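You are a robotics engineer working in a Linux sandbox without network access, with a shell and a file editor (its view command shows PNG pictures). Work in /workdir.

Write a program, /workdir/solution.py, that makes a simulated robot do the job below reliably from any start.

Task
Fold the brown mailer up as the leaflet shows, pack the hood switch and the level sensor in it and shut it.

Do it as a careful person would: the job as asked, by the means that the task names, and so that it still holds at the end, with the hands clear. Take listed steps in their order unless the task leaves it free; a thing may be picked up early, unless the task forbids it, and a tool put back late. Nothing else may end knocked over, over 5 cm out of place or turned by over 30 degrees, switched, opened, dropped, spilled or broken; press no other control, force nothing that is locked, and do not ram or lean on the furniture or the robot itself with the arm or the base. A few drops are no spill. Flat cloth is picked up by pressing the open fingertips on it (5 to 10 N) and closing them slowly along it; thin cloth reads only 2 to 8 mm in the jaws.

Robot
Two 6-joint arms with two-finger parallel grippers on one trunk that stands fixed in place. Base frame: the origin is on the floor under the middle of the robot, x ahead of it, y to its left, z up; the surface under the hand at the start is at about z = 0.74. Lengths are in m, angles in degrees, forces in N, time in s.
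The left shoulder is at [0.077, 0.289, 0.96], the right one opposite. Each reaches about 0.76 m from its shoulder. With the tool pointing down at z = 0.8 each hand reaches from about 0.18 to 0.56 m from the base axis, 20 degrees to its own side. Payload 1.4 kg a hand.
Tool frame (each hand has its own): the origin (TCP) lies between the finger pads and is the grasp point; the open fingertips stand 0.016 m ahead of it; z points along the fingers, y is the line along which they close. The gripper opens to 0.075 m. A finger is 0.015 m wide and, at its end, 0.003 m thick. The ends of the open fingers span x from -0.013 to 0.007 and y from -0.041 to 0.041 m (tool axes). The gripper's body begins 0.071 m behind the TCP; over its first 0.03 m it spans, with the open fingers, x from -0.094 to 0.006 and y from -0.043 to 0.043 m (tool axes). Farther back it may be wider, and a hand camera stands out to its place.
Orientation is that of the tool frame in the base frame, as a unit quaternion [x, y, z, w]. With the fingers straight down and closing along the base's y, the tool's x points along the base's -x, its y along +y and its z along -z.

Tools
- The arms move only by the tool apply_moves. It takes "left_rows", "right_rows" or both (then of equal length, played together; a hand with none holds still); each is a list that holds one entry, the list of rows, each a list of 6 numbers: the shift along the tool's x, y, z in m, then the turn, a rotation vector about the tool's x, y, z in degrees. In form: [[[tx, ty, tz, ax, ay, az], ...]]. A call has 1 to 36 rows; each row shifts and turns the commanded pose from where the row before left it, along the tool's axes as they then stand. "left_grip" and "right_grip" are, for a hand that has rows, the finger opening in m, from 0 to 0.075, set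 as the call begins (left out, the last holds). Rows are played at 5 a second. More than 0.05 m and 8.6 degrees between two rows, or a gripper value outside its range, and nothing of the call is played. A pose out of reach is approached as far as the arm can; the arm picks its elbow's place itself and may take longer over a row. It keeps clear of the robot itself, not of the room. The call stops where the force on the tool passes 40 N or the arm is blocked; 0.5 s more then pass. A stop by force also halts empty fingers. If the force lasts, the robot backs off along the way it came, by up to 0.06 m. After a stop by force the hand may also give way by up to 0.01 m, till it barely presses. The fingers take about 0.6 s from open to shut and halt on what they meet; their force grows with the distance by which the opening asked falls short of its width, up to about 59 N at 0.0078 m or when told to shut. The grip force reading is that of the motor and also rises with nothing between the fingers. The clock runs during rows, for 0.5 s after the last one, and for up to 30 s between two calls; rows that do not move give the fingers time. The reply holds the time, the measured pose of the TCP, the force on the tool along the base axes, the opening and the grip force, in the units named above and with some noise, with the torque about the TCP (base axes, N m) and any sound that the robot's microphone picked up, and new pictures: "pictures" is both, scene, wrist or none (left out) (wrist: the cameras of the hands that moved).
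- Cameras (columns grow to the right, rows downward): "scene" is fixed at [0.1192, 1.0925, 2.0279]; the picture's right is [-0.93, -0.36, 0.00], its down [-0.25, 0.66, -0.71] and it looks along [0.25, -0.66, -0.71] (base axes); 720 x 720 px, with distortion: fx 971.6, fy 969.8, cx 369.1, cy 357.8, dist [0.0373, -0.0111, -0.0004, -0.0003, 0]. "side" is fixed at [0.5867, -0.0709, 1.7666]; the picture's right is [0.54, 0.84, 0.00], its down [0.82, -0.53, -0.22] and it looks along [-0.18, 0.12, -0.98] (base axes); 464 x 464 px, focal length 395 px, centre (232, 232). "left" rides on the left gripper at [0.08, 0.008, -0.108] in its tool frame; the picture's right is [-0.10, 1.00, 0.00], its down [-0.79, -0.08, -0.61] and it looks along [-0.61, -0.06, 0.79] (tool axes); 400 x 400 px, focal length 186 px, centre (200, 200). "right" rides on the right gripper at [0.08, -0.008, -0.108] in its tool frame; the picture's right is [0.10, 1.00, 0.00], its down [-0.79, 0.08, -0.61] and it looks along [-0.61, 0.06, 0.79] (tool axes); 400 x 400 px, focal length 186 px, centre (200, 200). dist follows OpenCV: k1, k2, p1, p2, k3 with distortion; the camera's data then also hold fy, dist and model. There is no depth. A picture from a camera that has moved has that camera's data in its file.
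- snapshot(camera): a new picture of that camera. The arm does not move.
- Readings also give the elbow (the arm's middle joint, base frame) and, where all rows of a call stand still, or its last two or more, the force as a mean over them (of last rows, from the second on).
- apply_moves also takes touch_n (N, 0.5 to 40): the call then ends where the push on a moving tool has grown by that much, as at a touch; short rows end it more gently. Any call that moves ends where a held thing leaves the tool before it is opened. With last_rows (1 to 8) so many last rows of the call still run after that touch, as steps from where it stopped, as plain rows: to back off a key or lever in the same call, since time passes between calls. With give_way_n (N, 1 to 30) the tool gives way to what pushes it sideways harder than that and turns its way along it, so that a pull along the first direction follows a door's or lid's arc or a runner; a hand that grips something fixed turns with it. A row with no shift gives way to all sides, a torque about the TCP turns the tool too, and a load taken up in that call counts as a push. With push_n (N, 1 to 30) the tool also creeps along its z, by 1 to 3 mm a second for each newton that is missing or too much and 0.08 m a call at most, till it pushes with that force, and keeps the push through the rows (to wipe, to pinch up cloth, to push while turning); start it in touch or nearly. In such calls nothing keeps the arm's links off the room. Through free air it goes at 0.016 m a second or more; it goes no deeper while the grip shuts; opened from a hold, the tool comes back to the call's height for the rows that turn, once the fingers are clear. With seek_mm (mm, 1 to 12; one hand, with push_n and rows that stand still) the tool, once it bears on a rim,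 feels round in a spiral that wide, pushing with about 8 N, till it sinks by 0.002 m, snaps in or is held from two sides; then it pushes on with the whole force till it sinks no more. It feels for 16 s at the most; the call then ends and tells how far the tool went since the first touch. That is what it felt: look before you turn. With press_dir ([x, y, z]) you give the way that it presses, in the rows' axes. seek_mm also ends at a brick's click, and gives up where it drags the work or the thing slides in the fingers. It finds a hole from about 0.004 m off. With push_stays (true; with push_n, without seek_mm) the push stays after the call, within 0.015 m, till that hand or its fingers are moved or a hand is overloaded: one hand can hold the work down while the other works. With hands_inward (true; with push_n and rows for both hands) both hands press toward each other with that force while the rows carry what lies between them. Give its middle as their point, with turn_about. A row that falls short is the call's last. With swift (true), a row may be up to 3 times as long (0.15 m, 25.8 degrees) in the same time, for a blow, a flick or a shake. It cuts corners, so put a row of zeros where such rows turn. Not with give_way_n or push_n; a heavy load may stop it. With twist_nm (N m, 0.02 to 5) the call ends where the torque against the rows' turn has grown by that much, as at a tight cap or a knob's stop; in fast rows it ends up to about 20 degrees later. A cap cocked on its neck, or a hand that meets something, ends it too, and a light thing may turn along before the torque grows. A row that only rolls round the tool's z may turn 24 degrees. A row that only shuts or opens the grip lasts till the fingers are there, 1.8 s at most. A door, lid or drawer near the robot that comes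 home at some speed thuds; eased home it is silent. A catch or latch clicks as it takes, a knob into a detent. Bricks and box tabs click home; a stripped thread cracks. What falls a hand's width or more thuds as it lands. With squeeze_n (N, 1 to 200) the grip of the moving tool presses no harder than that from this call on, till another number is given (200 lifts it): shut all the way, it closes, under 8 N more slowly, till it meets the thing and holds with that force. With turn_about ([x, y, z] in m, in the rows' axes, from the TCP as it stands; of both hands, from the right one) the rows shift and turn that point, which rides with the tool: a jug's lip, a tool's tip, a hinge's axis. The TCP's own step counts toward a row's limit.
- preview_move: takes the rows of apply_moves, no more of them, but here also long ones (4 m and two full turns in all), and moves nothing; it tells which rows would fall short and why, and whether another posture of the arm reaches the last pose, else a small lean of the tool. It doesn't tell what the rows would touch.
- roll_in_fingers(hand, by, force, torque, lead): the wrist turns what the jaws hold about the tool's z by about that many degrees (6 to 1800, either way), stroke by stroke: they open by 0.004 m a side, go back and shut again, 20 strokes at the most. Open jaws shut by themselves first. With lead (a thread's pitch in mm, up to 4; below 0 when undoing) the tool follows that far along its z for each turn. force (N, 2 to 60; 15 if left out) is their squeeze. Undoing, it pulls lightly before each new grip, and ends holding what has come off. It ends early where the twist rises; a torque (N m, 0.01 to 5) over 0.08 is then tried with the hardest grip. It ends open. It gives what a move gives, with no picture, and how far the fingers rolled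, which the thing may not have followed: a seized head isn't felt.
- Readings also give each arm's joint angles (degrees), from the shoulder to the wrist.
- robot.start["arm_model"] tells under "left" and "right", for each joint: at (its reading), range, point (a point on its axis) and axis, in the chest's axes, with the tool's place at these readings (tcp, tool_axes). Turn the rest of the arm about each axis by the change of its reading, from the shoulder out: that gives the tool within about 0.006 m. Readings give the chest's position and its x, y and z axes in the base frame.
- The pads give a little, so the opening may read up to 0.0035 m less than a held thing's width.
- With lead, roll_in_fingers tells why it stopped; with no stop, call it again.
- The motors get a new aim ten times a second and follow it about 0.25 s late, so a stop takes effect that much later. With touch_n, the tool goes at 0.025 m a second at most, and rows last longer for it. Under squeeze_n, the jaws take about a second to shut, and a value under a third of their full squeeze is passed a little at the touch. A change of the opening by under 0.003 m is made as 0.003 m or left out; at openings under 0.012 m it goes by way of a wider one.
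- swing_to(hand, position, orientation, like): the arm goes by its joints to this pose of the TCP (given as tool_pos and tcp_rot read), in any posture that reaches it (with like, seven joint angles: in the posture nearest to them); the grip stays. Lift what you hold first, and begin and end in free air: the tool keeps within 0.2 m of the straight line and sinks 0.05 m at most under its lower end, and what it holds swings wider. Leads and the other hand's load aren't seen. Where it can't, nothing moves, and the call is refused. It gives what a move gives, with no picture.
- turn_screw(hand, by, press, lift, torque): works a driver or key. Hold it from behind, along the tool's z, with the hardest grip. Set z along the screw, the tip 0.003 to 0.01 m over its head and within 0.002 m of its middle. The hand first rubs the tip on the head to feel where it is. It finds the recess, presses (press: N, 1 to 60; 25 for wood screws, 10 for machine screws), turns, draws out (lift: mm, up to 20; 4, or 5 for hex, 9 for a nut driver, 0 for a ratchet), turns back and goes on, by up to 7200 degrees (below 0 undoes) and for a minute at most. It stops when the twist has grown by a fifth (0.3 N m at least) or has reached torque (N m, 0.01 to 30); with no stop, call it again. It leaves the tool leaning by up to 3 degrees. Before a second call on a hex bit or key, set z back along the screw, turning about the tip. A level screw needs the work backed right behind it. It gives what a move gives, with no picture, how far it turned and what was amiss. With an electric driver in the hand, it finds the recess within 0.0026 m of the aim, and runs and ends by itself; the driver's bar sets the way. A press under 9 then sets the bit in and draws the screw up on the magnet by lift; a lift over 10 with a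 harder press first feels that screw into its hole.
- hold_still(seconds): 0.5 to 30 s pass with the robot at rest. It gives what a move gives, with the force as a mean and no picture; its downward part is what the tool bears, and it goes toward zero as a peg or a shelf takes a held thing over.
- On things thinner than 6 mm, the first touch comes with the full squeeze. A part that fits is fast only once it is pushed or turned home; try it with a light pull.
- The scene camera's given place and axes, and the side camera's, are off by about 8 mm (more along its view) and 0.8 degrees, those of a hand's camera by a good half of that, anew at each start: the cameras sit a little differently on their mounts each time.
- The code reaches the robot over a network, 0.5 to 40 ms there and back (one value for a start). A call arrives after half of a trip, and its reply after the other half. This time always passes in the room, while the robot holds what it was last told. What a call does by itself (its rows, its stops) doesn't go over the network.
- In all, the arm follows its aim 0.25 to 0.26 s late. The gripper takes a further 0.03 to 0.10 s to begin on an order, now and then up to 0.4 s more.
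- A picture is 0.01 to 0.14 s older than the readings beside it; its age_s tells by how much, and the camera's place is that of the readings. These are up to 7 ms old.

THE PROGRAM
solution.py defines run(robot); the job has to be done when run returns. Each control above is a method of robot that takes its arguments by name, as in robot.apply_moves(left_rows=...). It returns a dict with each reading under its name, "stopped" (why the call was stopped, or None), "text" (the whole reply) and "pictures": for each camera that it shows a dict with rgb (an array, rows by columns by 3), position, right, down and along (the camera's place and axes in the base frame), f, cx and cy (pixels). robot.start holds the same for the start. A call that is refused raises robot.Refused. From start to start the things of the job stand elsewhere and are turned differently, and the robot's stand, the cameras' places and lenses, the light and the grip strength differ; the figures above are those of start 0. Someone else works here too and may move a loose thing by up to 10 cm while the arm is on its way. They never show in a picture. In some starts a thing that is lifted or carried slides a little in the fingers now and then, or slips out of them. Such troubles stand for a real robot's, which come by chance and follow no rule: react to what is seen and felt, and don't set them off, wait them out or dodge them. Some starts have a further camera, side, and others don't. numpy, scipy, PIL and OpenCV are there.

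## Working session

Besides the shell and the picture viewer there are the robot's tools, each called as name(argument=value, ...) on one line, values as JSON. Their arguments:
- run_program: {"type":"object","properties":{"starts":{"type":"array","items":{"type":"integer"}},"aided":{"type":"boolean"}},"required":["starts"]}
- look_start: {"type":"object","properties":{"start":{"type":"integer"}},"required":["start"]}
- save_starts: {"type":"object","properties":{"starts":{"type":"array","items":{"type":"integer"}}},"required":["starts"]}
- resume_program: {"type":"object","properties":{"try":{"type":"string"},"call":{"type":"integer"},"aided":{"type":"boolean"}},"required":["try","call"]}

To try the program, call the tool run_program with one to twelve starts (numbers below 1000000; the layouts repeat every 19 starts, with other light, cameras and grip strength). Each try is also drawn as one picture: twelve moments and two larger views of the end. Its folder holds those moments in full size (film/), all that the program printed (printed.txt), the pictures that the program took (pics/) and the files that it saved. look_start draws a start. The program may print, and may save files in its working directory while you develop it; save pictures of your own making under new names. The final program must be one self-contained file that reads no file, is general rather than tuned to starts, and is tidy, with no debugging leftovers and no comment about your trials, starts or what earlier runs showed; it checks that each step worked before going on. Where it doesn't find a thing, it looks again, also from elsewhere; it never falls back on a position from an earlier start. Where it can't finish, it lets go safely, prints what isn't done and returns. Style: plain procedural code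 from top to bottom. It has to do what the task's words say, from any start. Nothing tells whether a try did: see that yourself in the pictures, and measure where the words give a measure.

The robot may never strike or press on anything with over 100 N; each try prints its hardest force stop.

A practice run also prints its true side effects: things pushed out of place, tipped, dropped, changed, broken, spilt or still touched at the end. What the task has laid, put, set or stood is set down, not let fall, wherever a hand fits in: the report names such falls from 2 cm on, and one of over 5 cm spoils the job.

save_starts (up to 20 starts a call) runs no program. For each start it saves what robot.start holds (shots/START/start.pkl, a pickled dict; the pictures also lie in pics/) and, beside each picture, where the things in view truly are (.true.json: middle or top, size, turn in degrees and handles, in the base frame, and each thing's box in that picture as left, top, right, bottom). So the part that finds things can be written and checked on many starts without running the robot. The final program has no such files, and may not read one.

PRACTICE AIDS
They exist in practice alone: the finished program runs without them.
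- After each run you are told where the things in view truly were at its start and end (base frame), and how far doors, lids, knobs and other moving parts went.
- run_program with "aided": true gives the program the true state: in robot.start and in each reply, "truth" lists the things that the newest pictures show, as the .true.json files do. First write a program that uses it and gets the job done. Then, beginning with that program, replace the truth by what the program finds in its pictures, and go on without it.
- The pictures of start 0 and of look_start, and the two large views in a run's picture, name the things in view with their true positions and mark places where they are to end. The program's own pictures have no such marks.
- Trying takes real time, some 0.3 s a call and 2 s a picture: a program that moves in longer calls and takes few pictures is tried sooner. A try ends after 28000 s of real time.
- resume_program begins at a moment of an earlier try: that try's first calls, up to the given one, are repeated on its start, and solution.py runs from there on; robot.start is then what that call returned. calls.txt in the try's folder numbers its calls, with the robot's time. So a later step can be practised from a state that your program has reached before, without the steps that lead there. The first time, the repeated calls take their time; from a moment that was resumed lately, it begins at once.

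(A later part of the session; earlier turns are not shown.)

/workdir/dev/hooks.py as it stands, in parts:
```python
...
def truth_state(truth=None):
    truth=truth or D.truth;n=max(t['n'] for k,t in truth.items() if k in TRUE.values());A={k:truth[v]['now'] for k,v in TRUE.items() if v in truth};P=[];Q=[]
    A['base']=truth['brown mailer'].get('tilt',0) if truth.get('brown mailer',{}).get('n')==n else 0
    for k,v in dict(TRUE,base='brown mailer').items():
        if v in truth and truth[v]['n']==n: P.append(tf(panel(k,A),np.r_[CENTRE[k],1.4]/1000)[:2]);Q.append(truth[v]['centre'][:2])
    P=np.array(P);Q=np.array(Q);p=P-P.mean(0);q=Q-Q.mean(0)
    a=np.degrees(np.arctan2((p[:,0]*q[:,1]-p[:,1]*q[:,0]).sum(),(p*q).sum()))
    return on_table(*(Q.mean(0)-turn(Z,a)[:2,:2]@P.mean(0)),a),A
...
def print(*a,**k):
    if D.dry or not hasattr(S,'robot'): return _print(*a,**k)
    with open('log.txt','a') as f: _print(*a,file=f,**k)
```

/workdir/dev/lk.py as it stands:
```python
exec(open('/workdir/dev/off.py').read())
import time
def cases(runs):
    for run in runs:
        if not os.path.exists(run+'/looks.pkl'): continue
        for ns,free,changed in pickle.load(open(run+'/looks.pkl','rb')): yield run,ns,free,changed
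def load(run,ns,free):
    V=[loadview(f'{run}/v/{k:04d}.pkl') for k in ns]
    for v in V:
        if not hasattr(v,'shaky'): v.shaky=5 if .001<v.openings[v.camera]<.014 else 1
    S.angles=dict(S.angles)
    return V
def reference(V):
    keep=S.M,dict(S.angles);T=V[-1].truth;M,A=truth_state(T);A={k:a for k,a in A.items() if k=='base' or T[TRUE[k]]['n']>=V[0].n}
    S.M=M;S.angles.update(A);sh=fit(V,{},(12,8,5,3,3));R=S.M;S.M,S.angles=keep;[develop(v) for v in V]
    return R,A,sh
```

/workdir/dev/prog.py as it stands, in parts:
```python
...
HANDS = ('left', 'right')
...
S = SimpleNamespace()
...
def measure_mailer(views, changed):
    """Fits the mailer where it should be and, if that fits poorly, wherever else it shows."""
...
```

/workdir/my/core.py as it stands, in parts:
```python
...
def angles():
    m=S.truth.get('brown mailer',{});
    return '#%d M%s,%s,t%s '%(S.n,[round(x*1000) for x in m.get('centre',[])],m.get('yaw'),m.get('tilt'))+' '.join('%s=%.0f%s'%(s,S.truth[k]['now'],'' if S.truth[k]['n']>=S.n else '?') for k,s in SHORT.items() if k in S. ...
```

```bash
cd /workdir && cat src/75_lid.py
```

```text
# ---------------------------------------------------------------- the lid

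def flap_grasp(hand, name, a):
    u, v, outward = (0.214, 0.025, 38) if name == 'tuck' else (0.15, 0.094, 55)
    return panel_at(name, a) @ tool_at(np.array([u, SIDE[hand] * v, MID]), over_lid(hand, outward), TIP * Z)


def astride(hand, name, beyond, inside, width):
    """The open jaws over a flap's hinge, the front fingertip so far beyond it and inside the lid; and that tip."""
    tuck = name == 'tuck'
    R = over_lid(hand, 38 if tuck else 74)
    tip = finger(R, Z, width, 0.004 * tuck)
    hinge = HINGES[name][0] + (Y * SIDE[hand] * 0.03 if tuck else X * 0.15)
    return panel('lid', S.angles) @ tool_at(hinge + PANELS[name][1] * beyond + Z * inside, R, tip), tip


def on_flap(hand, name, a, radius, width=0.046):
    """The front fingertip on the outer face of a flap that is folded so far."""
    c, s = cs(a)
    return astride(hand, name, radius * c + 0.0015 * s, radius * s - 0.0045 * max(c, 0), width)


def above(hand, forward):
    """Tool axes that close along the mailer's x and lean to the hand's own side and so far toward the front."""
    return turn(Y, -forward) @ facing(lean((Y * SIDE[hand], 38)), X, Y * SIDE[hand])


def on_top(hand, name, u, forward, width, **angles):
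    """The rear fingertip on the lid or the front one on the tuck flap; and that tip."""
    R = above(hand, forward)
    tip = finger(R, X if name == 'lid' else -X, width, 0.006)
    return tool_at(tf(panel(name, {**S.angles, **angles}), [u, -SIDE[hand] * 0.012, 0]), R, tip), tip


def on_tuck(hand, lid, tuck, width):
    """From 49 degrees on, the tool turns with the lid."""
    return on_top(hand, 'tuck', 0.234, max(0, lid - 49), width, lid=lid, tuck=tuck)


def on_lid(hand, a):
    return on_top(hand, 'lid', 0.18, 0, 0.075, lid=a)


def flap_work(hand, name):
    return [(hand, flap_grasp(hand, name, a)) for a in (0, 55)] + [
        (hand, on_flap(hand, name, a, 0.04)[0]) for a in (0, 170)]


def first_flaps_work(hand):
    return flap_work(hand, 'tuck') + flap_work(hand, hand + ' wing') + holding(OTHER[hand]) + holding_side(hand)


def last_flaps_work(hand):
    return (flap_work(hand, hand + ' wing') + holding_side(OTHER[hand]) + holding_edge(OTHER[hand])
            + [(hand, on_lid(hand, -10)[0]), (hand, on_tuck(hand, 66, 109, 0.044)[0])])


def crack(hand, name):
    """Takes the flap by its faces and bends it through the first stiffness of its crease."""
    first = S.angles[name]
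    if first > 15:
        return
    G = flap_grasp(hand, name, first)
    torque = panel('lid', S.angles)[:3, :3] @ HINGES[name][1] * (0.18 if name == 'tuck' else 0.1)
    travel(hand, pose(Y * SIDE[hand] * 0.04) @ drawn_back(G, 0.07), drawn_back(G, 0.055), width=0.04)
    go(hand, G, step=0.015)
    pinch(hand, name)
    go(hand, *[push(flap_grasp(hand, name, a), 0 * Z, torque=torque) for a in np.linspace(first, 55, 10)[1:]], angle=8)
    go(hand, *[flap_grasp(hand, name, a) for a in (47, 38, 30)], angle=8.4, rest=0)
    let_go(hand, 0.025, 1)
    go(hand, drawn_back(flap_grasp(hand, name, 30), 0.06), step=0.025, rest=0)
    S.angles[name] = 25
    look(hand, changed=[name])
    expect(name, 15)


def sweep(hand, name, radius, last, force):
    """Folds the flap past a right angle with the front fingertip."""
    first, width = S.angles[name], 0.056
    travel(hand, *[on_flap(hand, name, first - a, 0.068, width)[0] for a in (0, 18)], width=width)
    go(hand, *[on_flap(hand, name, first - a, radius, width)[0] for a in (22, 3)], step=0.008)
    stroke(hand, name, lambda a: on_flap(hand, name, a, radius, width), last, force)


def stroke(hand, name, place, last, force):
    """Bends a panel with a fingertip that pushes harder where it falls behind and never strains toward the edge."""
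    first, extra, nearer = S.angles[name], 0, 0
    for a in np.arange(last, first + 8, -12)[::-1]:
        (G, tip), R = place(a), panel_at(name, a)[:3, :3]
        way, outward, point = R[:, 2], R @ PANELS[name][1], tf(G, tip)
        wrench = push(G, way * (force * min(1, (a - first) / 30) + extra), point)[1]
        go(hand, (pose(-outward * nearer) @ G, wrench), step=0.008)
        lag = point - tf(local(hand), tip)
        extra += 0.6 * way @ lag / (way @ compliance(hand, tip) @ way)
        nearer = 0.7 * abs(outward @ lag)


def fold_tuck(hand):
    """The tuck flap is creased only a little: its spring is what keeps the lid shut."""
    if S.angles['tuck'] > 45:
        return
    steady(hand, 'lid', first_flaps_work(hand))
    crack(hand, 'tuck')
    sweep(hand, 'tuck', 0.039, 105, 3.5)
    G = astride(hand, 'tuck', 0.06, 0.025, 0.056)[0]
    go(hand, *[on_flap(hand, 'tuck', a, 0.036, 0.056)[0] for a in (90, 60)], G, pose(Y * SIDE[hand] * 0.13) @ G,
       step=0.02, rest=0)
    S.angles['tuck'] = 62
    look(hand, changed=['tuck'], twice=True)
    expect('tuck', 45)


def fold_wing(hand):
    """Sweeps the wing in and nips it nearly flat against the lid, so that it stays at a right angle."""
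    name = hand + ' wing'
    if S.angles[name] > 85:
        return
    if S.angles[OTHER[hand] + ' wing'] < 15:
        steady(hand, 'lid', first_flaps_work(hand))
    else:
        steady(hand, 'side', last_flaps_work(hand))
    crack(hand, name)
    sweep(hand, name, 0.032, 116, 2.2)
    for deep, width, force in ((0.02, 0.034, 1.5), (0.023, 0.025, 1.1), (0.025, 0.016, 0.7), (0.025, 0.011, 0)):
        G, tip = astride(hand, name, -deep, width - 0.003, width)
        go(hand, push(G, -Y * SIDE[hand] * force, tf(G, tip)), step=0.008, width=width)
    wait(0.5)
    go(hand, *[astride(hand, name, *place)[0]
               for place in ((-0.022, 0.03, 0.04), (-0.01, 0.05, 0.062), (0.035, 0.05, 0.062))], rest=0, width=0.062)
    S.angles[name] = 90
    look(hand, changed=[name], twice=True)
    expect(name, 85)


def open_lid(hand):
    """The back of the shut fingers scoops up the tuck flap's edge and bends the lid upright again."""
    hinge = tf(panel('back', S.angles), HINGES['lid'][0])
    way = [tool_at(hinge + turn(Y, -a) @ Z * radius, above(hand, 30))
           for a, radius in [(65, 0.19), (82, 0.15)] + [(a, 0.116) for a in np.linspace(80, -16, 7)]]
    travel(hand, pose(Y * SIDE[hand] * 0.14) @ way[0], *way[:2], width=0)
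    go(hand, *way[2:])
    go(hand, way[-3], pose(Z * 0.05) @ way[-3], step=0.02, rest=0)
    S.angles['lid'] = 0


def crease_lid(hand):
    """Bends the lid half way down."""
    G = on_lid(hand, S.angles['lid'] - 10)[0]
    travel(hand, pose(Y * SIDE[hand] * 0.1 + Z * 0.08) @ G, pose(Z * 0.06) @ G, width=0.075)
    go(hand, G, step=0.015)
    stroke(hand, 'lid', lambda a: on_lid(hand, a), 48, 2.2)
    G = on_lid(hand, 28)[0]
    go(hand, G, pose(Z * 0.06) @ G, step=0.02, rest=0)
    S.angles['lid'] = 22


def fold_under(hand):
    """The front fingertip presses the tuck flap in, which brings the lid a little lower too."""
    first = S.angles['lid']
    G = on_tuck(hand, first, 30, 0.07)[0]
    travel(hand, pose(Y * SIDE[hand] * 0.1 + Z * 0.06) @ G, pose(Z * 0.04) @ G, width=0.07)
    go(hand, G, rest=0)
    for lid, tuck, width in ((first, 55, 0.07), (first + 7, 70, 0.07), (first / 2 + 26, 85, 0.06), (42, 98, 0.05)):
        G, tip = on_tuck(hand, lid, tuck, width)
        go(hand, push(G, tuck_force(lid, tuck), tf(G, tip)), step=0.006, width=width)


def tuck_force(lid, tuck):
    return turn(Y, -lid - tuck) @ -X * 0.04 * (tuck - 55)


def lead_in(hand):
    """The jaws hold the lid and the tuck flap as a wedge, and turn that till the flap is behind the front wall."""
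    offset, lid = np.zeros(3), 45
    for _ in range(14):
        tuck = min(111, 62 + lid)
        G, tip = on_tuck(hand, lid, tuck, 0.044)
        front = push(G, tuck_force(lid, tuck), tf(G, tip))[1]
        rear = push(G, panel_at('lid', lid)[:3, 2] * min(1.6, 0.2 * (lid - 45)), tf(G, tip * [1, -1, 1]))[1]
        go(hand, (pose(offset) @ G, front + rear), step=0.005, rest=2, width=0.044)
        reached = tf(local(hand), tip)
        if reached[2] < 0.0635:
            return
        lag = (tf(G, tip) - reached) * (X + Z)
        offset += 0.6 * lag
        if np.linalg.norm(offset) > 0.025:
            break
        if lag[0] < 0.0025:
            lid = min(66, lid + 3.5)
    raise Trouble('a flap has caught on a wall')


def press_home(hand):
    """The front finger lets the tuck flap go, and the rear one presses the lid shut."""
    for a, forward, width, force in ((71, 8, 0.048, 4), (78, 0, 0.06, 5), (90, -8, 0.06, 6), (90, -8, 0.06, 14)):
        G, tip = on_top(hand, 'lid', 0.157, forward, width, lid=a)
        go(hand, push(G, panel_at('lid', a)[:3, 2] * force, tf(G, tip)), step=0.005, rest=2, width=width)
    wait(5)
    go(hand, G, pose(Z * 0.01) @ G, pose(Z * 0.06) @ G)


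def shut_lid(hand):
    if S.angles['lid'] > 80:
        return
    if any(S.holds.values()):
        release(OTHER[hand])
        look(*HANDS)
    hold_edge(OTHER[hand])
    if S.angles['lid'] > 30:
        open_lid(hand)
    if S.angles['lid'] < 15:
        crease_lid(hand)
    look(hand, changed=['lid'])
    fold_under(hand)
    lead_in(hand)
    press_home(hand)
    release(OTHER[hand])
    S.angles.update(lid=90, tuck=90)
    wait(4)
    look(*HANDS, changed=['lid'])
    expect('lid', 80)
```

```bash
cd /workdir && cat dev/mv.py; for r in 93 92; do python dev/mv.py 121_start$r press_home; done; for r in 97 101; do grep -A60 -- "-- tuck" runs/121_start$r/log.txt | sed -E 's/ (lt|li|rt|ri)=[0-9]+\/[0-9]+//g' | cut -c1-130; done
```

```text
import sys,pickle,numpy as np
for m in pickle.load(open(f'/workdir/runs/{sys.argv[1]}/moves.pkl','rb')):
    if set(m['who'])&set(sys.argv[2:]): print('#%d'%m['n'],m['h'][0],m['who'][1],(m['e']*1000).round().astype(int).tolist(),np.degrees(m['q']-m['want']).round().astype(int).tolist(),'w%.1f/%.0f'%(m['w']*1000,m['gf']),round(m['load'][2]))
#524 r press_home [6, 1, 2] [0, 0, 0, -1, 0, 0] w48.6/5 -4
#525 r press_home [8, -1, 2] [-1, 0, 0, -1, 1, 0] w59.9/1 -5
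#526 r press_home [7, -1, -1] [0, 0, 0, -1, 1, 0] w59.7/0 -6
#527 r press_home [5, -2, -1] [0, 0, 0, -1, 1, 0] w59.8/0 -14
#529 r press_home [0, 0, 1] [0, 0, 0, 0, 0, 0] w59.5/0 0
#472 l press_home [1, 0, -3] [0, 0, 0, -1, 0, -1] w47.8/2 -4
#473 l press_home [-2, 3, -10] [0, 1, 0, 0, 0, -1] w60.1/1 -5
#474 l press_home [0, 2, -3] [0, 1, 0, 0, 0, 0] w59.8/0 -6
#475 l press_home [0, 3, -4] [0, 0, 1, -1, 1, 0] w59.5/0 -14
#477 l press_home [-3, 2, -6] [0, 1, 0, 0, 0, 0] w59.8/0 0
-- tuckl 328
#331 555s  0.79 [420 -61 -3] e[-2 -3 0.1] tuck=-0/-7
#339 566s  0.79 [424 3 7] e[-3 -2 -0.5]
#349 579s tuck 0.78 [423 2 7] e[-2 -1 -0.3] tuck=25/25
#363 599s tuck 0.79 [422 2 8] e[-2 -2 -0.3] tuck=53/45
trying again, since the hinge "tuck" stands at only 45 degrees
#377 615s lid,tuck,lid,tuck 0.80 [422 2 8] e[-2 -2 -0.3]
-- wingl 377
#380 621s  0.80 [422 2 8] e[-2 -2 -0.1]
#387 629s  0.78 [419 1 8] e[-3 -2 -0.5]
#397 642s lw 0.78 [419 1 8] e[-4 -3 -0.5] lw=24/24
#417 667s lw 0.78 [417 -0 8] e[-3 -2 -0.5] lw=88/84
trying again, since the hinge "left wing" stands at only 84 degrees
#431 683s lid,lw,lid,lw 0.80 [418 0 8] e[-2 -2 -0.2]
-- wingr 431
#434 688s  0.78 [418 0 8] e[-3 -3 -0.4]
#442 702s  0.80 [396 38 -12] e[-3 -3 0.1]
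#452 715s rw 0.73 [394 38 -13] e[-2 -4 -0.0] rw=24/21
#473 742s rw 0.81 [395 38 -13] e[-2 -4 -0.1] rw=89/89
-- lidr 473
#479 751s  0.78 [395 36 -13] e[-2 -3 -0.3]
#492 771s lid 0.84 [395 31 -12] e[-3 -4 0.5] lid=22/23
  #500 r [8 12 97] [-37 12 97] L38 w45.2/1 F -1 -1 7  lid=46 tuck=101
  #502 r [5 13 93] [-39 12 93] L39 w43.7/3 F -1 -1 10  lid=49
  #504 r [-2 13 82] [-46 12 80] L38 w44.1/3 F -1 -2 9  lid=62 tuck=93
  #506 r [0 12 82] [-44 11 80] L38 w43.7/3 F -10 -8 6 
  #508 r [1 12 83] [-43 11 81] L38 w43.7/3 F -11 -8 5 
  #510 r [2 13 83] [-42 12 81] L38 w44.1/3 F -11 -9 6  tuck=95
  #512 r [-1 13 80] [-45 12 77] L39 w44.1/4 F 3 6 4  lid=66 tuck=93
  #514 r [0 13 80] [-44 11 76] L38 w44.1/4 F -12 -8 6 
  #516 r [0 13 80] [-44 11 76] L38 w44.1/5 F -13 -10 7  B=89
  #518 r [0 13 80] [-44 11 76] L38 w44.5/5 F -13 -10 6 
  #520 r [-3 14 74] [-47 12 69] L38 w44.8/9 F -3 0 12  lid=73 tuck=87
  #522 r [-2 13 74] [-46 11 69] L38 w44.8/8 F -8 -6 8 
  #524 r [-1 13 74] [-46 11 69] L38 w44.8/8 F -14 -9 5 
  #526 r [-3 13 74] [-47 12 67] L39 w44.5/7 F -2 4 6  F=91
trying again, since a flap has caught on a wall
#539 820s lid,tuck,lid,tuck 0.86 [396 30 -12] e[-1 -3 -0.1] lid=44/42 tuck=57/59
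#555 854s lid 0.81 [396 29 -12] e[-2 -4 0.2] lid=9/8 tuck=48/48 lw=88/84
  #563 r [3 9 97] [-41 9 97] L38 w44.5/2 F -2 -3 8  lid=48 tuck=92
  #565 r [4 9 96] [-40 9 96] L38 w44.5/2 F -4 -2 10  tuck=94
  #567 r [6 10 88] [-38 10 88] L38 w44.5/3 F -3 -2 10  lid=54 tuck=104
  #569 r [4 12 83] [-41 11 81] L39 w44.8/4 F 2 -2 14  lid=60
  #571 r [2 13 84] [-42 13 79] L39 w44.5/2 F 2 4 6 
  #573 r [2 14 83] [-42 14 76] L40 w45.2/7 F -1 -5 18 
  #575 r [1 16 83] [-43 16 73] L42 w45.2/7 F -4 -8 19 
  #578 r [-1 18 66] [-43 18 52] L43 w44.5/2 F -3 -2 12  B=89 lid=80 tuck=106
#590 906s lid 0.86 [397 28 -12] e[-2 -3 -0.1] lid=92/85 tuck=88/90 lw=89/84
The mailer is folded, packed and shut.
-- tuckr 432
#435 710s  0.86 [427 62 3] e[-1 1 -0.1]
#443 720s  0.78 [418 10 -6] e[-2 -0 -0.0]
#453 733s tuck 0.80 [417 10 -6] e[-2 -0 0.0] tuck=25/27
#467 753s tuck 0.80 [416 11 -6] e[-1 1 0.1] tuck=62/54
-- wingr 467
#471 757s  0.78 [416 11 -6] e[-2 1 0.1]
#481 770s rw 0.81 [416 12 -6] e[-2 1 0.0] rw=24/21
#502 799s rw 0.85 [415 13 -6] e[-1 0 -0.1] rw=91/87
-- wingl 502
#508 806s  0.85 [415 13 -6] e[-1 1 -0.1]
#516 818s  0.81 [392 -28 13] e[-2 1 0.1]
#526 832s lw 0.83 [390 -29 14] e[-1 1 -0.0] lw=24/21 rw=91/86
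#547 859s lw 0.89 [390 -30 14] e[-1 1 -0.1] lw=90/89
-- lidl 547
#553 868s  0.86 [389 -30 14] e[-2 2 -0.3]
#566 888s lid 0.82 [389 -30 14] e[-0 3 0.1] lid=22/22
  #574 l [-31 -13 96] [14 -12 97] L38 w44.6/1 F 0 0 7  lid=42 tuck=113
  #576 l [-33 -14 92] [13 -14 93] L39 w45.2/2 F -1 2 8  tuck=121
  #578 l [-29 -16 81] [16 -15 85] L40 w44.5/3 F 2 -2 8  lid=48 tuck=128
  #580 l [-31 -16 80] [13 -15 88] L41 w44.5/2 F 6 -6 0  tuck=125
  #582 l [-34 -17 72] [9 -15 83] L42 w44.5/3 F 3 0 7  lid=55
  #584 l [-35 -17 67] [8 -15 81] L43 w44.5/3 F 2 0 6  lid=59
  #586 l [-36 -18 62] [5 -15 79] L45 w44.6/4 F 3 1 6  lid=62
#598 939s lid 0.72 [388 -29 14] e[-1 2 -0.0] lid=51/51 tuck=59/90
trying again, since the hinge "lid" stands at only 51 degrees
#612 955s lid,tuck,lid,tuck 0.85 [388 -29 14] e[-1 1 -0.0]
#628 990s lid 0.85 [388 -28 14] e[0 2 -0.0] lid=7/7
  #636 l [-29 -15 98] [13 -14 99] L39 w42.6/1 F 0 1 5  lid=38 tuck=118
  #638 l [-29 -15 93] [13 -15 94] L40 w42.8/2 F 0 3 9  lid=42 tuck=121
  #640 l [-33 -17 80] [10 -16 85] L40 w42.8/2 F 1 1 9  lid=53 tuck=125
  #642 l [-34 -17 76] [8 -16 83] L41 w42.9/3 F 5 -6 1  lid=57
  #644 l [-36 -17 70] [6 -16 80] L42 w43.0/4 F 3 0 5  lid=61
  #646 l [-37 -18 64] [4 -16 77] L43 w43.0/4 F 2 -2 6  lid=65
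#658 1038s lid 0.75 [388 -28 14] e[-2 2 0.1] lid=91/92 tuck=88/88
The mailer is folded, packed and shut.
```

```bash
cd /workdir && for r in 101 97; do python dev/mv.py 121_start$r press_home | cut -c1-70; done; for r in 86 88 92 95 96 98 102 103; do echo $r; grep -A20 -- "-- lid" runs/121_start$r/log.txt | grep "^  #" | sed -E 's/ L[0-9]+ w[0-9.]+\/[0-9]+ F -?[0-9]+ -?[0-9]+ -?[0-9]+ //; s/^  #[0-9]+ . //; s/\[(-?[0-9]+) -?[0-9]+ ([0-9]+)\]/\1,\2/g; s/lid=/L/; s/tuck=/T/' | tr '\n' '|'; echo; python dev/mv.py 121_start$r press_home | head -2 | cut -d' ' -f4-6 | tr '\n' ' '; echo; done; cat src/10_arm.py | sed -n 95,255p
```

```text
#587 l press_home [10, -1, 5] [-1, 0, 0, -2, 0, 0] w48.4/4 -4
#588 l press_home [9, 1, 1] [-1, 0, 0, -1, 0, 0] w61.5/3 -5
#589 l press_home [9, 1, 3] [-1, 0, 0, -1, 0, 0] w61.1/0 -6
#590 l press_home [6, 2, 0] [-1, 0, 0, -1, 0, 0] w61.1/0 -14
#592 l press_home [3, 3, 2] [-1, 0, 0, 0, 0, 0] w61.1/0 0
#647 l press_home [8, -3, 3] [0, 0, 0, -2, 1, 0] w48.8/4 -4
#648 l press_home [9, 0, 0] [0, 0, 0, -2, 1, 0] w60.1/1 -5
#649 l press_home [9, 1, 0] [0, 0, 1, -2, 1, 0] w59.8/0 -6
#650 l press_home [7, 1, -4] [0, 1, 0, -1, 1, 0] w59.8/0 -14
#652 l press_home [0, 2, 2] [0, 0, 0, 0, 0, 0] w59.7/0 0
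#579 r press_home [-1, -2, -6] [0, 1, 0, 0, 0, 0] w48.6/1 -4
#580 r press_home [-2, -5, -9] [0, 1, 0, 0, 1, 0] w59.7/1 -5
#581 r press_home [-1, -5, -4] [0, 0, 0, 1, 0, 0] w59.3/0 -6
#582 r press_home [-3, -6, -4] [0, 0, 1, 0, 0, 0] w59.3/0 -14
#584 r press_home [1, 0, -1] [0, 0, 0, 0, 0, 0] w59.7/0 0
86
8,101 -34,100 L46 T101|11,91 -32,91 L51 T113|7,83 -35,80 L61|6,79 -37,74 L67 T115|3,79 -38,71 L69 T111|2,73 -40,63 L74|
[0, -1, -1] [0, -5, -6] 
88
-38,100 7,100 L43 T102|-35,93 9,94 L46 T108|-39,83 6,86 L55 T110|-43,72 1,78 L66 T108|-43,65 1,73 L71|-45,63 -3,74 T102|
[2, 5, -3] [4, 7, -6] 
92
-36,96 8,97 L44 T107|-36,90 9,91 L48 T113|-37,85 7,88 L52|-40,75 4,81 L60|-44,63 0,71 L72|
[1, 0, -3] [-2, 3, -10] 
95
9,100 -35,100 L42 T103|10,91 -35,90 L47 T112|4,80 -40,78 L61|1,80 -43,75 L64 T106|2,78 -42,74|0,72 -44,65 L73 T104|
[-3, 0, -3] [-5, -4, -8] 
96
11,98 -32,98 L43 T111|10,94 -33,93 L46 T114|4,82 -39,80 L61|3,80 -40,75 L64|2,77 -40,69 L68|1,73 -41,63 L73|
[3, 1, 0] [3, -1, -10] 
98
-32,100 12,100 L42 T111|-35,95 10,96 L45 T114|-37,81 8,84 L58 T118|-39,70 5,76 L68|-41,69 3,77 T115|-42,64 1,75 L72|
[2, -2, 3] [4, 1, -3] 
102
-36,97 10,98 L44 T106|-32,91 11,93 T119|-34,86 10,90 L47|-40,74 4,80 L60 T117|-40,69 3,78 L64|-42,64 1,76 L66 T115|
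[5, -4, 3] [5, -1, -3] 
103
13,99 -32,98 L44 T108|11,94 -33,93 T113|10,86 -34,82 L54 T118|9,83 -35,77 L57|4,76 -39,67 L68 T116|4,74 -39,62 L71|
[3, 1, 1] [4, -2, -3] 
    return S.stand[hand] @ fk(hand, q + S.offset[hand] + sag(q))


def reading_for(hand, T):
    """The motor angles, sag aside, that put the tool at one pose or many."""
    return ik(hand, inv(S.stand[hand]) @ T) - S.offset[hand]


def adjust(hand, errors):
    """Sets an arm's calibration from its errors, counted in their usual sizes.

    The readings make up for an offset of the wrist's pitch by a fixed shift.
    """
    offset, shift, tilt, seat, aim = np.split(errors * USUAL_ERRORS, [6, 9, 12, 15])
    side = np.array([1, SIDE[hand], 1])
    shift = (shift + offset[3] * np.array([4.2, -0.4, -0.65]) + [-1, 1.8, -0.4]) * side / 1000
    tilt = from_vector(np.radians(tilt + [-0.13 * SIDE[hand], -1, 0]))
    S.errors[hand] = errors
    S.offset[hand] = np.radians(offset + [0, 0.5, -0.1, 0, 0, 0])
    S.stand[hand] = tool_at(LINKS[0] * side + shift, tilt, LINKS[0] * side)
    S.mount[hand] = tool_at(TIP + seat / 1000, from_vector(np.radians(aim))) @ S.seat[hand]


def read_pose(reply, hand):
    return pose(reply[hand + '_tool_pos'], Rotation.from_quat(reply[hand + '_tcp_rot']).as_matrix())


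def camera_pose(picture):
    axes = np.c_[picture['right'], picture['down'], picture['along']]
    return pose(picture['position'], Rotation.from_matrix(axes).as_matrix())


def take(reply):
    S.reply = reply
    S.clicks += 'click' in str(reply.get('heard'))
    for hand in HANDS:
        S.read[hand] = ik(hand, read_pose(reply, hand))
        S.lag[hand] = ik(hand, S.command[hand]) - S.read[hand]
        width, middle = friction(S.read[hand])
        S.slack[hand] = -BACKLASH * np.clip((S.lag[hand] - middle) / width, -1, 1)


def begin(robot):
    S.robot, S.clicks, S.holds = robot, 0, dict.fromkeys(HANDS)
    S.read, S.lag, S.slack, S.errors, S.offset, S.stand, S.mount = ({} for _ in range(7))
    S.command = {hand: read_pose(robot.start, hand) for hand in HANDS}
    S.load = {hand: np.zeros(6) for hand in HANDS}
    S.tips = {hand: [] for hand in HANDS}
    S.seat = {hand: inv(S.command[hand]) @ camera_pose(robot.start['pictures'][hand]) for hand in HANDS}
    for hand in HANDS:
        adjust(hand, 0 * USUAL_ERRORS)
    take(robot.start)


def joints(hand):
    return S.read[hand] + S.slack[hand]


def tool(hand):
    return true_pose(hand, joints(hand))


def opening(hand):
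    return S.reply[hand + '_gripper_width']


def row(A, B):
    e = gap(inv(A) @ B, np.eye(4))
    return np.r_[e[:3], np.degrees(e[3:])].tolist()


def play(plan, **options):
    """Commands these poses, one a row. A stop drops the commands of both hands, so they are given anew."""
    stops = 0
    while any(plan.values()):
        n = max(map(len, plan.values()))
        whole = {hand: plan.get(hand) or [S.command[hand]] for hand in HANDS}
        whole = {hand: way + way[-1:] * (n - len(way)) for hand, way in whole.items()}
        rows = {hand + '_rows': [list(map(row, [S.command[hand]] + whole[hand], whole[hand][:36]))] for hand in plan}
        try:
            reply, options = S.robot.apply_moves(**rows, **options), {}
        except S.robot.Refused as refusal:
            raise Trouble(str(refusal))
        stopped, short = reply['stopped'], 'out of reach' in reply['text']
        for hand in HANDS if stopped else plan:
            S.command[hand] = read_pose(reply, hand) if stopped or short else whole[hand][:36][-1]
        take(reply)
        stops += bool(stopped)
        if short or stops > 5 or (stopped and 'left the tool' not in stopped):
            S.load = {hand: np.zeros(6) for hand in HANDS}
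            raise Trouble(stopped or 'a pose was out of reach')
        if stopped:
            done = min(int(stopped.split('row ')[1].split()[0]), n) - 1 if 'row ' in stopped else 0
            plan = {hand: between(S.command[hand], way[done]) + way[done + 1:] for hand, way in whole.items()}
        else:
            plan = {hand: whole[hand][36:] for hand in plan}


def aims(hand, way, step, angle):
    """Commands that take the soft arm along the way, a list of poses or of (pose, wrench)."""
    q, bore = joints(hand), S.load[hand]
    width, middle = friction(q)
    heading = np.clip((S.lag[hand] - middle - jacobian(hand, q).T @ bore / STIFFNESS) / width, -1, 1)
    here, commands = tool(hand), [S.command[hand]]
    for place in way:
        there, wrench = place if isinstance(place, tuple) else (place, np.zeros(6))
        poses = between(here, there, step, angle, np.linalg.norm(wrench - bore) / 3)
        for i, T in enumerate(poses):
            wanted = reading_for(hand, T)
            change = wanted - sag(wanted) - q
            q = q + change
            if spare(q) < -12 or abs(change).max() > 1:
                raise Trouble('the %s hand cannot reach a pose' % hand)
            heading += np.clip(abs(change) / 0.002, 0, 1) * (np.sign(change) - heading)
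            width, middle = friction(q)
            strain = jacobian(hand, q).T @ (bore + (wrench - bore) * (i + 1) / len(poses)) / STIFFNESS
            aim = fk(hand, np.clip(q + middle + (width + BACKLASH) * heading + strain, *LIMITS))
            aim[0, 3] += max(0, 0.003 - trunk_room(tf(aim, HAND)).min())
            commands += between(commands[-1], aim)
        here, bore = there, wrench
    S.load[hand] = bore
    return commands[1:]


def move(ways, step=0.04, angle=8, rest=0, width=None, squeeze=None):
    """Moves the hands along their ways; rest is the number of still rows at the end."""
    plan = {hand: aims(hand, way, step, angle) for hand, way in ways.items()}
    options = {} if width is None else {hand + '_grip': width for hand in plan}
    if squeeze:
        options['squeeze_n'] = squeeze
    play({hand: commands + commands[-1:] * rest for hand, commands in plan.items()}, **options)


def park(hand):
    if np.linalg.norm(gap(tool(hand), PARK[hand])[:3]) > 0.03:
        move({hand: [PARK[hand]]})


def restate(hand):
    """Rows are steps from the commanded pose, which is unknown once one has fallen short; this sets it anew."""
    T = S.command[hand]
    try:
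        take(S.robot.swing_to(hand=hand, position=T[:3, 3].tolist(), like=list(S.reply[hand + '_joint angles']),
                              orientation=Rotation.from_matrix(T[:3, :3]).as_quat().tolist()))
    except S.robot.Refused as refusal:
        raise Trouble(str(refusal))


def grip(hand, width=0, rows=2, squeeze=200):
    play({hand: [S.command[hand]] * rows}, squeeze_n=squeeze, **{hand + '_grip': width})


def let_go(hand, width, rows=2):
    """Takes the load off the arm and opens the fingers where they stand."""
    T = fk(hand, S.read[hand] + friction(joints(hand))[1])
    S.load[hand] = np.zeros(6)
    play({hand: between(S.command[hand], T) + [T] * rows}, squeeze_n=200, **{hand + '_grip': min(width, 0.075)})


def wait(seconds):
    take(S.robot.hold_still(seconds=seconds))
```

```bash
cd /workdir && cat > /tmp/t3.py <<'E'
exec(open('/workdir/dev/lk.py').read())
for run in sorted(glob.glob('runs/121_*'))+['runs/119_start82','runs/119_start69']:
    ms=[m['n'] for m in pickle.load(open(run+'/moves.pkl','rb')) if 'get_under_side' in m['who']];out=[]
    for _,ns,free,changed in cases([run]):
        if ns[0]-1 not in ms: continue
        S.fixed={'base'};V=load(run,ns,free);hand=[h for h in HANDS if V[0].openings[h]<.001 and [v for v in V if v.camera==h][0].shaky==1][0]
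        s=measure_mailer(V,[]);M,A=truth_state(V[-1].truth)
        out.append('%s %.0f/%.0f,%.0f/%.0f'%(hand[0],A[hand+' outer'],S.angles[hand+' outer'],A[hand+' top']+A[hand+' inner'],S.angles[hand+' top']+S.angles[hand+' inner']))
    print(run[-3:],*out,sep=' | ')
E
python /tmp/t3.py; grep -c "left the tool" runs/121_*/calls.txt; sed -n 203,208p runs/121_start101/calls.txt | cut -c1-200; python dev/mv.py 121_start101 get_under_side; cat src/50_work.py
```

```text
101 | l 0/-0,2/2 | l 8/8,8/8 | r 7/5,7/9
102 | l 7/4,8/10 | r 7/5,8/10
103 | r 8/8,8/7 | l 9/7,9/12
t85 | r 6/5,7/9 | l 9/9,9/7
t86 | r 7/5,8/10 | l 7/6,7/10
t88 | l 8/6,8/8 | r 7/4,7/12
t92 | l 6/4,8/10 | r 7/6,7/9
t93 | r 6/6,6/3 | l 8/8,8/7
t95 | r 7/5,8/10 | l 7/6,8/9
t96 | r 7/7,8/5 | l 9/7,9/12
t97 | r 5/5,6/5 | l 8/6,9/13
t98 | l 7/5,8/10 | r 8/9,9/6
t82 | l 0/-1,-1/-0 | l 1/0,-0/34 | l 1/0,-0/34 | l 5/2,7/29 | r 7/7,8/6
t69 | l 8/7,9/9 | r 4/11,5/10 | r 6/11,7/9 | r 6/12,7/10 | r 7/10,7/10 | r 6/10,7/10
runs/121_start101/calls.txt:0
runs/121_start102/calls.txt:0
runs/121_start103/calls.txt:0
runs/121_start85/calls.txt:0
runs/121_start86/calls.txt:0
runs/121_start88/calls.txt:0
runs/121_start92/calls.txt:0
runs/121_start93/calls.txt:0
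runs/121_start95/calls.txt:0
runs/121_start96/calls.txt:0
runs/121_start97/calls.txt:0
runs/121_start98/calls.txt:0
203 363.6 s snapshot
204 366.6 s apply_moves
205 369.8 s apply_moves
206 372.0 s apply_moves
207 375.0 s apply_moves
208 375.0 s snapshot
#204 r get_under_side [0, 1, -3] [0, 0, 0, 0, 1, 1] w2.2/57 0
#205 l get_under_side [-6, 6, -2] [-1, 0, 1, 2, 0, -2] w0.0/40 0
#206 l get_under_side [4, 10, -3] [-1, 0, 0, 1, 2, -1] w0.0/40 0
#207 r get_under_side [3, -13, -8] [-1, 1, -1, 1, 2, -1] w2.2/57 -18
#293 r get_under_side [2, -1, -1] [0, 0, -1, 0, 0, 0] w2.2/57 0
#294 l get_under_side [-3, 2, -4] [0, 0, 0, 1, 0, -1] w0.0/42 0
#295 l get_under_side [-1, 1, -3] [0, 0, 0, 0, 0, 0] w0.0/42 0
#296 r get_under_side [-4, -5, -4] [0, -1, 1, 0, 1, 0] w2.2/57 -18
#356 l get_under_side [-1, 2, 0] [0, 0, 0, 1, 0, 0] w2.2/57 0
#357 r get_under_side [-5, -1, -6] [0, 0, 0, 1, 1, -1] w0.0/44 0
#358 r get_under_side [-3, -3, -5] [0, 0, 0, 2, 1, -1] w0.0/44 0
#359 l get_under_side [-4, 2, -4] [0, 0, 1, 0, 1, 0] w2.2/57 -18
# ---------------------------------------------------------------- moves in the mailer's frame

def grasp(p, z, y, camera, x=0.0):
    return tool_at(np.array(p), facing(z, y, camera), np.array([x, 0, TIP[2]]))


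def poke(hand, p, bearing, forward, outward):
    """Shut fingers at p that lean toward the front wall and the hand's own side, the camera on that bearing."""
    z, camera = lean((-X, forward), (Y * SIDE[hand], outward)), np.r_[cs(bearing * SIDE[hand]), 0]
    return grasp(p, z, np.cross(z, camera), camera, TIP[0])


def push(G, force, point=None, torque=0):
    """The pose with a torque and a force that acts at that point, or else at the fingertips."""
    lever = (tf(G, TIP) if point is None else point) - G[:3, 3]
    return G, np.r_[force, np.cross(lever, force) + torque]


def in_room(place):
    G, wrench = place if isinstance(place, tuple) else (place, np.zeros(6))
    return S.M @ G, (wrench.reshape(2, 3) @ S.M[:3, :3].T).ravel()


def travel(hand, *way, width=None):
    """Through free air."""
    move({hand: map(in_room, way)}, width=width, squeeze=None if width is None else 200)


def go(hand, *way, step=0.012, angle=6, rest=1, width=None, squeeze=None):
    """At the work."""
    move({hand: map(in_room, way)}, step, angle, rest, width, squeeze)


def local(hand):
    return inv(S.M) @ tool(hand)


def drawn_back(G, distance):
    return G @ pose(-Z * distance)


def compliance(hand, tip):
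    """How far this point of the tool gives way to each N."""
    J = jacobian(hand, joints(hand))
    J = S.M[:3, :3].T @ (J[:3] + np.cross(J[3:].T, tool(hand)[:3, :3] @ tip).T)
    return J / STIFFNESS @ J.T


def press(hand, G, width, force, point, high):
    travel(hand, pose(Z * (high + 0.04)) @ G, pose(Z * high) @ G, width=width)
    go(hand, pose(Z * 0.003) @ G)
    go(hand, *[push(pose(-Z * 0.001) @ G, -f * Z, point) for f in (2, force)], step=0.002)


def pinch(hand, what, rows=2):
    grip(hand, 0, rows)
    if opening(hand) > 0.005:
        grip(hand)
    if not 0.0012 < opening(hand) < 0.007:
        raise Trouble('the %s hand did not get hold of the %s' % (hand, what))
```

```bash
cd /workdir && grep -n "twice" src/*.py | cut -c1-140; grep -B8 -m1 "trying" runs/119_start82/log.txt | cut -c1-120;  python dev/mv.py 119_start82 get_under_side; cat src/55_plan.py
```

```text
src/52_look.py:12:def views_of(free, twice):
src/52_look.py:15:    for from_front in (True, False)[not twice:]:
src/52_look.py:22:def look(*free, changed=(), twice=False):
src/52_look.py:25:    if measure_mailer(views_of(free, twice), changed) < 0.55:
src/65_sides.py:60:            look(hand, changed=[name], twice=True)
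src/75_lid.py:109:    look(hand, changed=['tuck'], twice=True)
src/75_lid.py:131:    look(hand, changed=[name], twice=True)
src/90_run.py:36:                look(*HANDS, changed=2 * list(hinges), twice=True)
#168 280s  0.87 [416 -35 0] e[-2 -1 -0.1] B=86/85 lw=0/-4
#178 304s lfe 0.84 [414 -39 1] e[-1 -1 -0.0] lfe=92/87 rfe=87/83
#188 327s lbe 0.87 [414 -39 0] e[-1 -1 0.0] lfe=92/87 lbe=97/92
-- sidel 188
#192 330s  0.88 [415 -38 -0] e[-1 -1 0.2] B=90/89 lid=-1/3 lfe=92/87 rfe=87/83
#200 348s F 0.90 [417 -38 -1] e[-1 -1 -0.2] F=86/86 lid=-1/4 lfe=92/88 rfe=87/83
#206 359s  0.82 [417 -37 -2] e[-4 -2 -0.1] B=86/82 lid=1/6 lbe=97/93 rfe=87/83
#251 438s lo 0.80 [420 -38 -4] e[-1 0 -0.2] B=93/90 lbe=91/92 lt=-0/88 rfe=87/82 rw=-2/3
trying again, since the hinge "left outer" stands at only -2 degrees
#201 r get_under_side [2, -1, -4] [0, 0, 0, -1, 0, 0] w2.2/57 0
#202 l get_under_side [-4, 1, -4] [0, 0, 0, 1, 1, -1] w0.0/42 0
#203 l get_under_side [2, -4, 2] [1, -1, 0, -1, 1, 0] w0.0/42 0
#204 r get_under_side [-2, -2, -5] [0, 0, 1, 0, 2, 0] w2.2/57 -18
#277 r get_under_side [-1, 1, 0] [0, 0, 0, 0, 0, 0] w2.2/57 0
#278 l get_under_side [-3, 3, -3] [0, 0, 0, 2, 1, -2] w0.0/43 0
#279 l get_under_side [1, 1, 0] [0, 0, 0, 0, 0, 0] w0.0/42 0
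#280 r get_under_side [-5, -1, -4] [0, 0, 1, 0, 1, 0] w2.2/57 -18
#351 r get_under_side [0, 0, 0] [0, 0, 0, 0, 0, 0] w2.2/57 0
#352 l get_under_side [-3, 2, -3] [0, 0, 0, 2, 0, -2] w0.0/44 0
#353 l get_under_side [1, -4, 5] [1, -1, 0, 0, 0, 0] w0.0/44 0
#354 r get_under_side [-8, -3, -5] [0, 0, 1, 0, 1, 1] w2.2/58 -18
#425 r get_under_side [-2, 0, 0] [0, 0, 0, 0, 0, 0] w2.2/57 0
#426 l get_under_side [-3, 2, -3] [0, 0, 0, 1, 1, -1] w0.0/44 0
#427 l get_under_side [2, 9, -7] [-1, 0, 0, 1, 2, -1] w0.0/44 0
#428 r get_under_side [0, -7, -4] [-1, 1, -1, 2, 0, -1] w2.2/57 -18
#557 l get_under_side [0, 2, 0] [0, 0, 0, 0, 0, 0] w2.2/57 0
#558 r get_under_side [-6, -1, -2] [0, 0, 1, 1, 0, -2] w0.0/44 0
#559 r get_under_side [-2, -1, 1] [0, 0, 1, 0, 0, 0] w0.0/44 0
#560 l get_under_side [-3, 2, -3] [0, 0, -1, 2, 1, 0] w2.2/57 -18
# ---------------------------------------------------------------- where the work is done

FLOOR = block((-0.049, 0.049), (-0.088, 0.088), (0,))


def ease(hand, T):
    """How freely the hand takes each pose, in degrees to the joints' stops and mm to what stands about."""
    q, corners = reading_for(hand, T), HAND @ np.swapaxes(T[..., :3, :3], -1, -2) + T[..., None, :3, 3]
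    room = np.minimum(trunk_room(corners) - 0.005, leaflet_room(corners) - 0.008).min(-1)
    forearm = leaflet_room(links(hand, q)[3][..., :3, 3], 0) - 0.03
    return np.minimum(spare(q), np.minimum(room, forearm) * 1000)


def corners_of(angles):
    return np.vstack([tf(panel(name, angles), OUTLINES[name]) for name in NAMES])


def softest(scores):
    return -3 * np.logaddexp.reduce(-np.array(scores) / 3)


def best_place(work):
    """Where the mailer best stands for this (hand, pose) list, how good that is, and how good its present place."""
    corners, here = corners_of(S.angles), spot_of(S.M)

    def score(tries):
        return softest(
            [ease(hand, on_table(*tries.T) @ G) for hand, G in work]
            + [leaflet_room(placed(here + part * (tries - here), corners)).min(1) * 1000 + 22 - 14 * part
               for part in (0.3, 0.65, 1)]
            + [table_room(placed(tries, FLOOR)).min(1) * 1000 + 12, 26 - np.linalg.norm((tries - [0.39, 0, 0]) * [60, 50, 0.25], axis=1)])

    best, good = search(score, (0.38, 0, 0), (0.14, 0.17, 45), 2000)
    return on_table(*best), good, score(here[None])[0]


def drag(target):
    """Slides the flat blank under the fingertips of both hands."""
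    def spot(hand, M, u, z):
        return tool_at(tf(M, [u, 0.108 * SIDE[hand], CARD + z]), turn(Z, -60 * SIDE[hand]) @ turn(Y, -15) @ DOWN)

    start, end = S.M, moved(S.M, 1.1 * gap(target, S.M))
    u = max((0, 0.075, 0.15) if max(S.angles.values()) < 8 else (0,),
            key=lambda u: min([12] + [ease(hand, spot(hand, M, u, 0)) for hand in HANDS for M in (start, end)]))
    move({hand: [spot(hand, start, u, z) for z in (0.09, 0.04)] for hand in HANDS}, width=0, squeeze=200)
    move({hand: [spot(hand, start, u, 0.003)] for hand in HANDS}, 0.012, rest=1)
    ways = {}
    for hand in HANDS:
        track = [spot(hand, M, u, -0.001) for M in [start] + between(start, end, 0.005, 3)]
        ways[hand] = [push(track[0], -f * Z) for f in (2, 4, 6, 8, 8)] + [
            push(B, 3.2 * unit((B - A)[:3, 3]) - 8 * Z) for A, B in zip(track, track[1:])]
    move(ways, rest=1)
    move({hand: [tool(hand), pose(Z * 0.05) @ tool(hand)] for hand in HANDS}, 0.03)
    S.M = target


def lay_out():
    """Brings the blank to where its back wall can be raised, and tells by which hand."""
    look(*HANDS)
    plans = {hand: best_place(back_work(hand)) for hand in HANDS}
    hand = max(HANDS, key=lambda hand: plans[hand][1] - 20 * np.linalg.norm(gap(plans[hand][0], S.M)[:3]))
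    slide(back_work(hand), 2.5)
    calibrate_close()
    return hand


def slide(work, slack):
    """Drags the blank until its place is, within this slack, the best for the work."""
    for _ in range(4):
        target, best, now = best_place(work)
        if now > best - slack:
            break
        drag(target)
        look(*HANDS)


def carry(hand, G, work):
    """The hand that holds the mailer at G sets it where the work is best done."""
    target, best, now = best_place(work)
    if now < best - 2:
        move({hand: [pose(Z * 0.002) @ tool(hand), target @ pose(Z * 0.002) @ G, target @ G]}, 0.015, 4, 1)
        S.M = target


def steady(hand, how, work, force=12):
    """The other hand holds the mailer down by its lid or its side wall, where this hand's work is best done."""
    holder = OTHER[hand]
    if S.holds[holder] != how or S.holds[hand]:
        release(hand)
        release(holder)
        look(*HANDS)
        if how == 'lid':
            hold_lid(holder)
        else:
            hold_side(holder)
    borne = lid_borne(holder, force, 91 if 'back' in S.fixed else 88) if how == 'lid' else side_borne(holder, force)
    carry(holder, borne[0], work)
    go(holder, borne)
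    S.angles['back'] = max(S.angles['back'], 88)
    look(hand)
```

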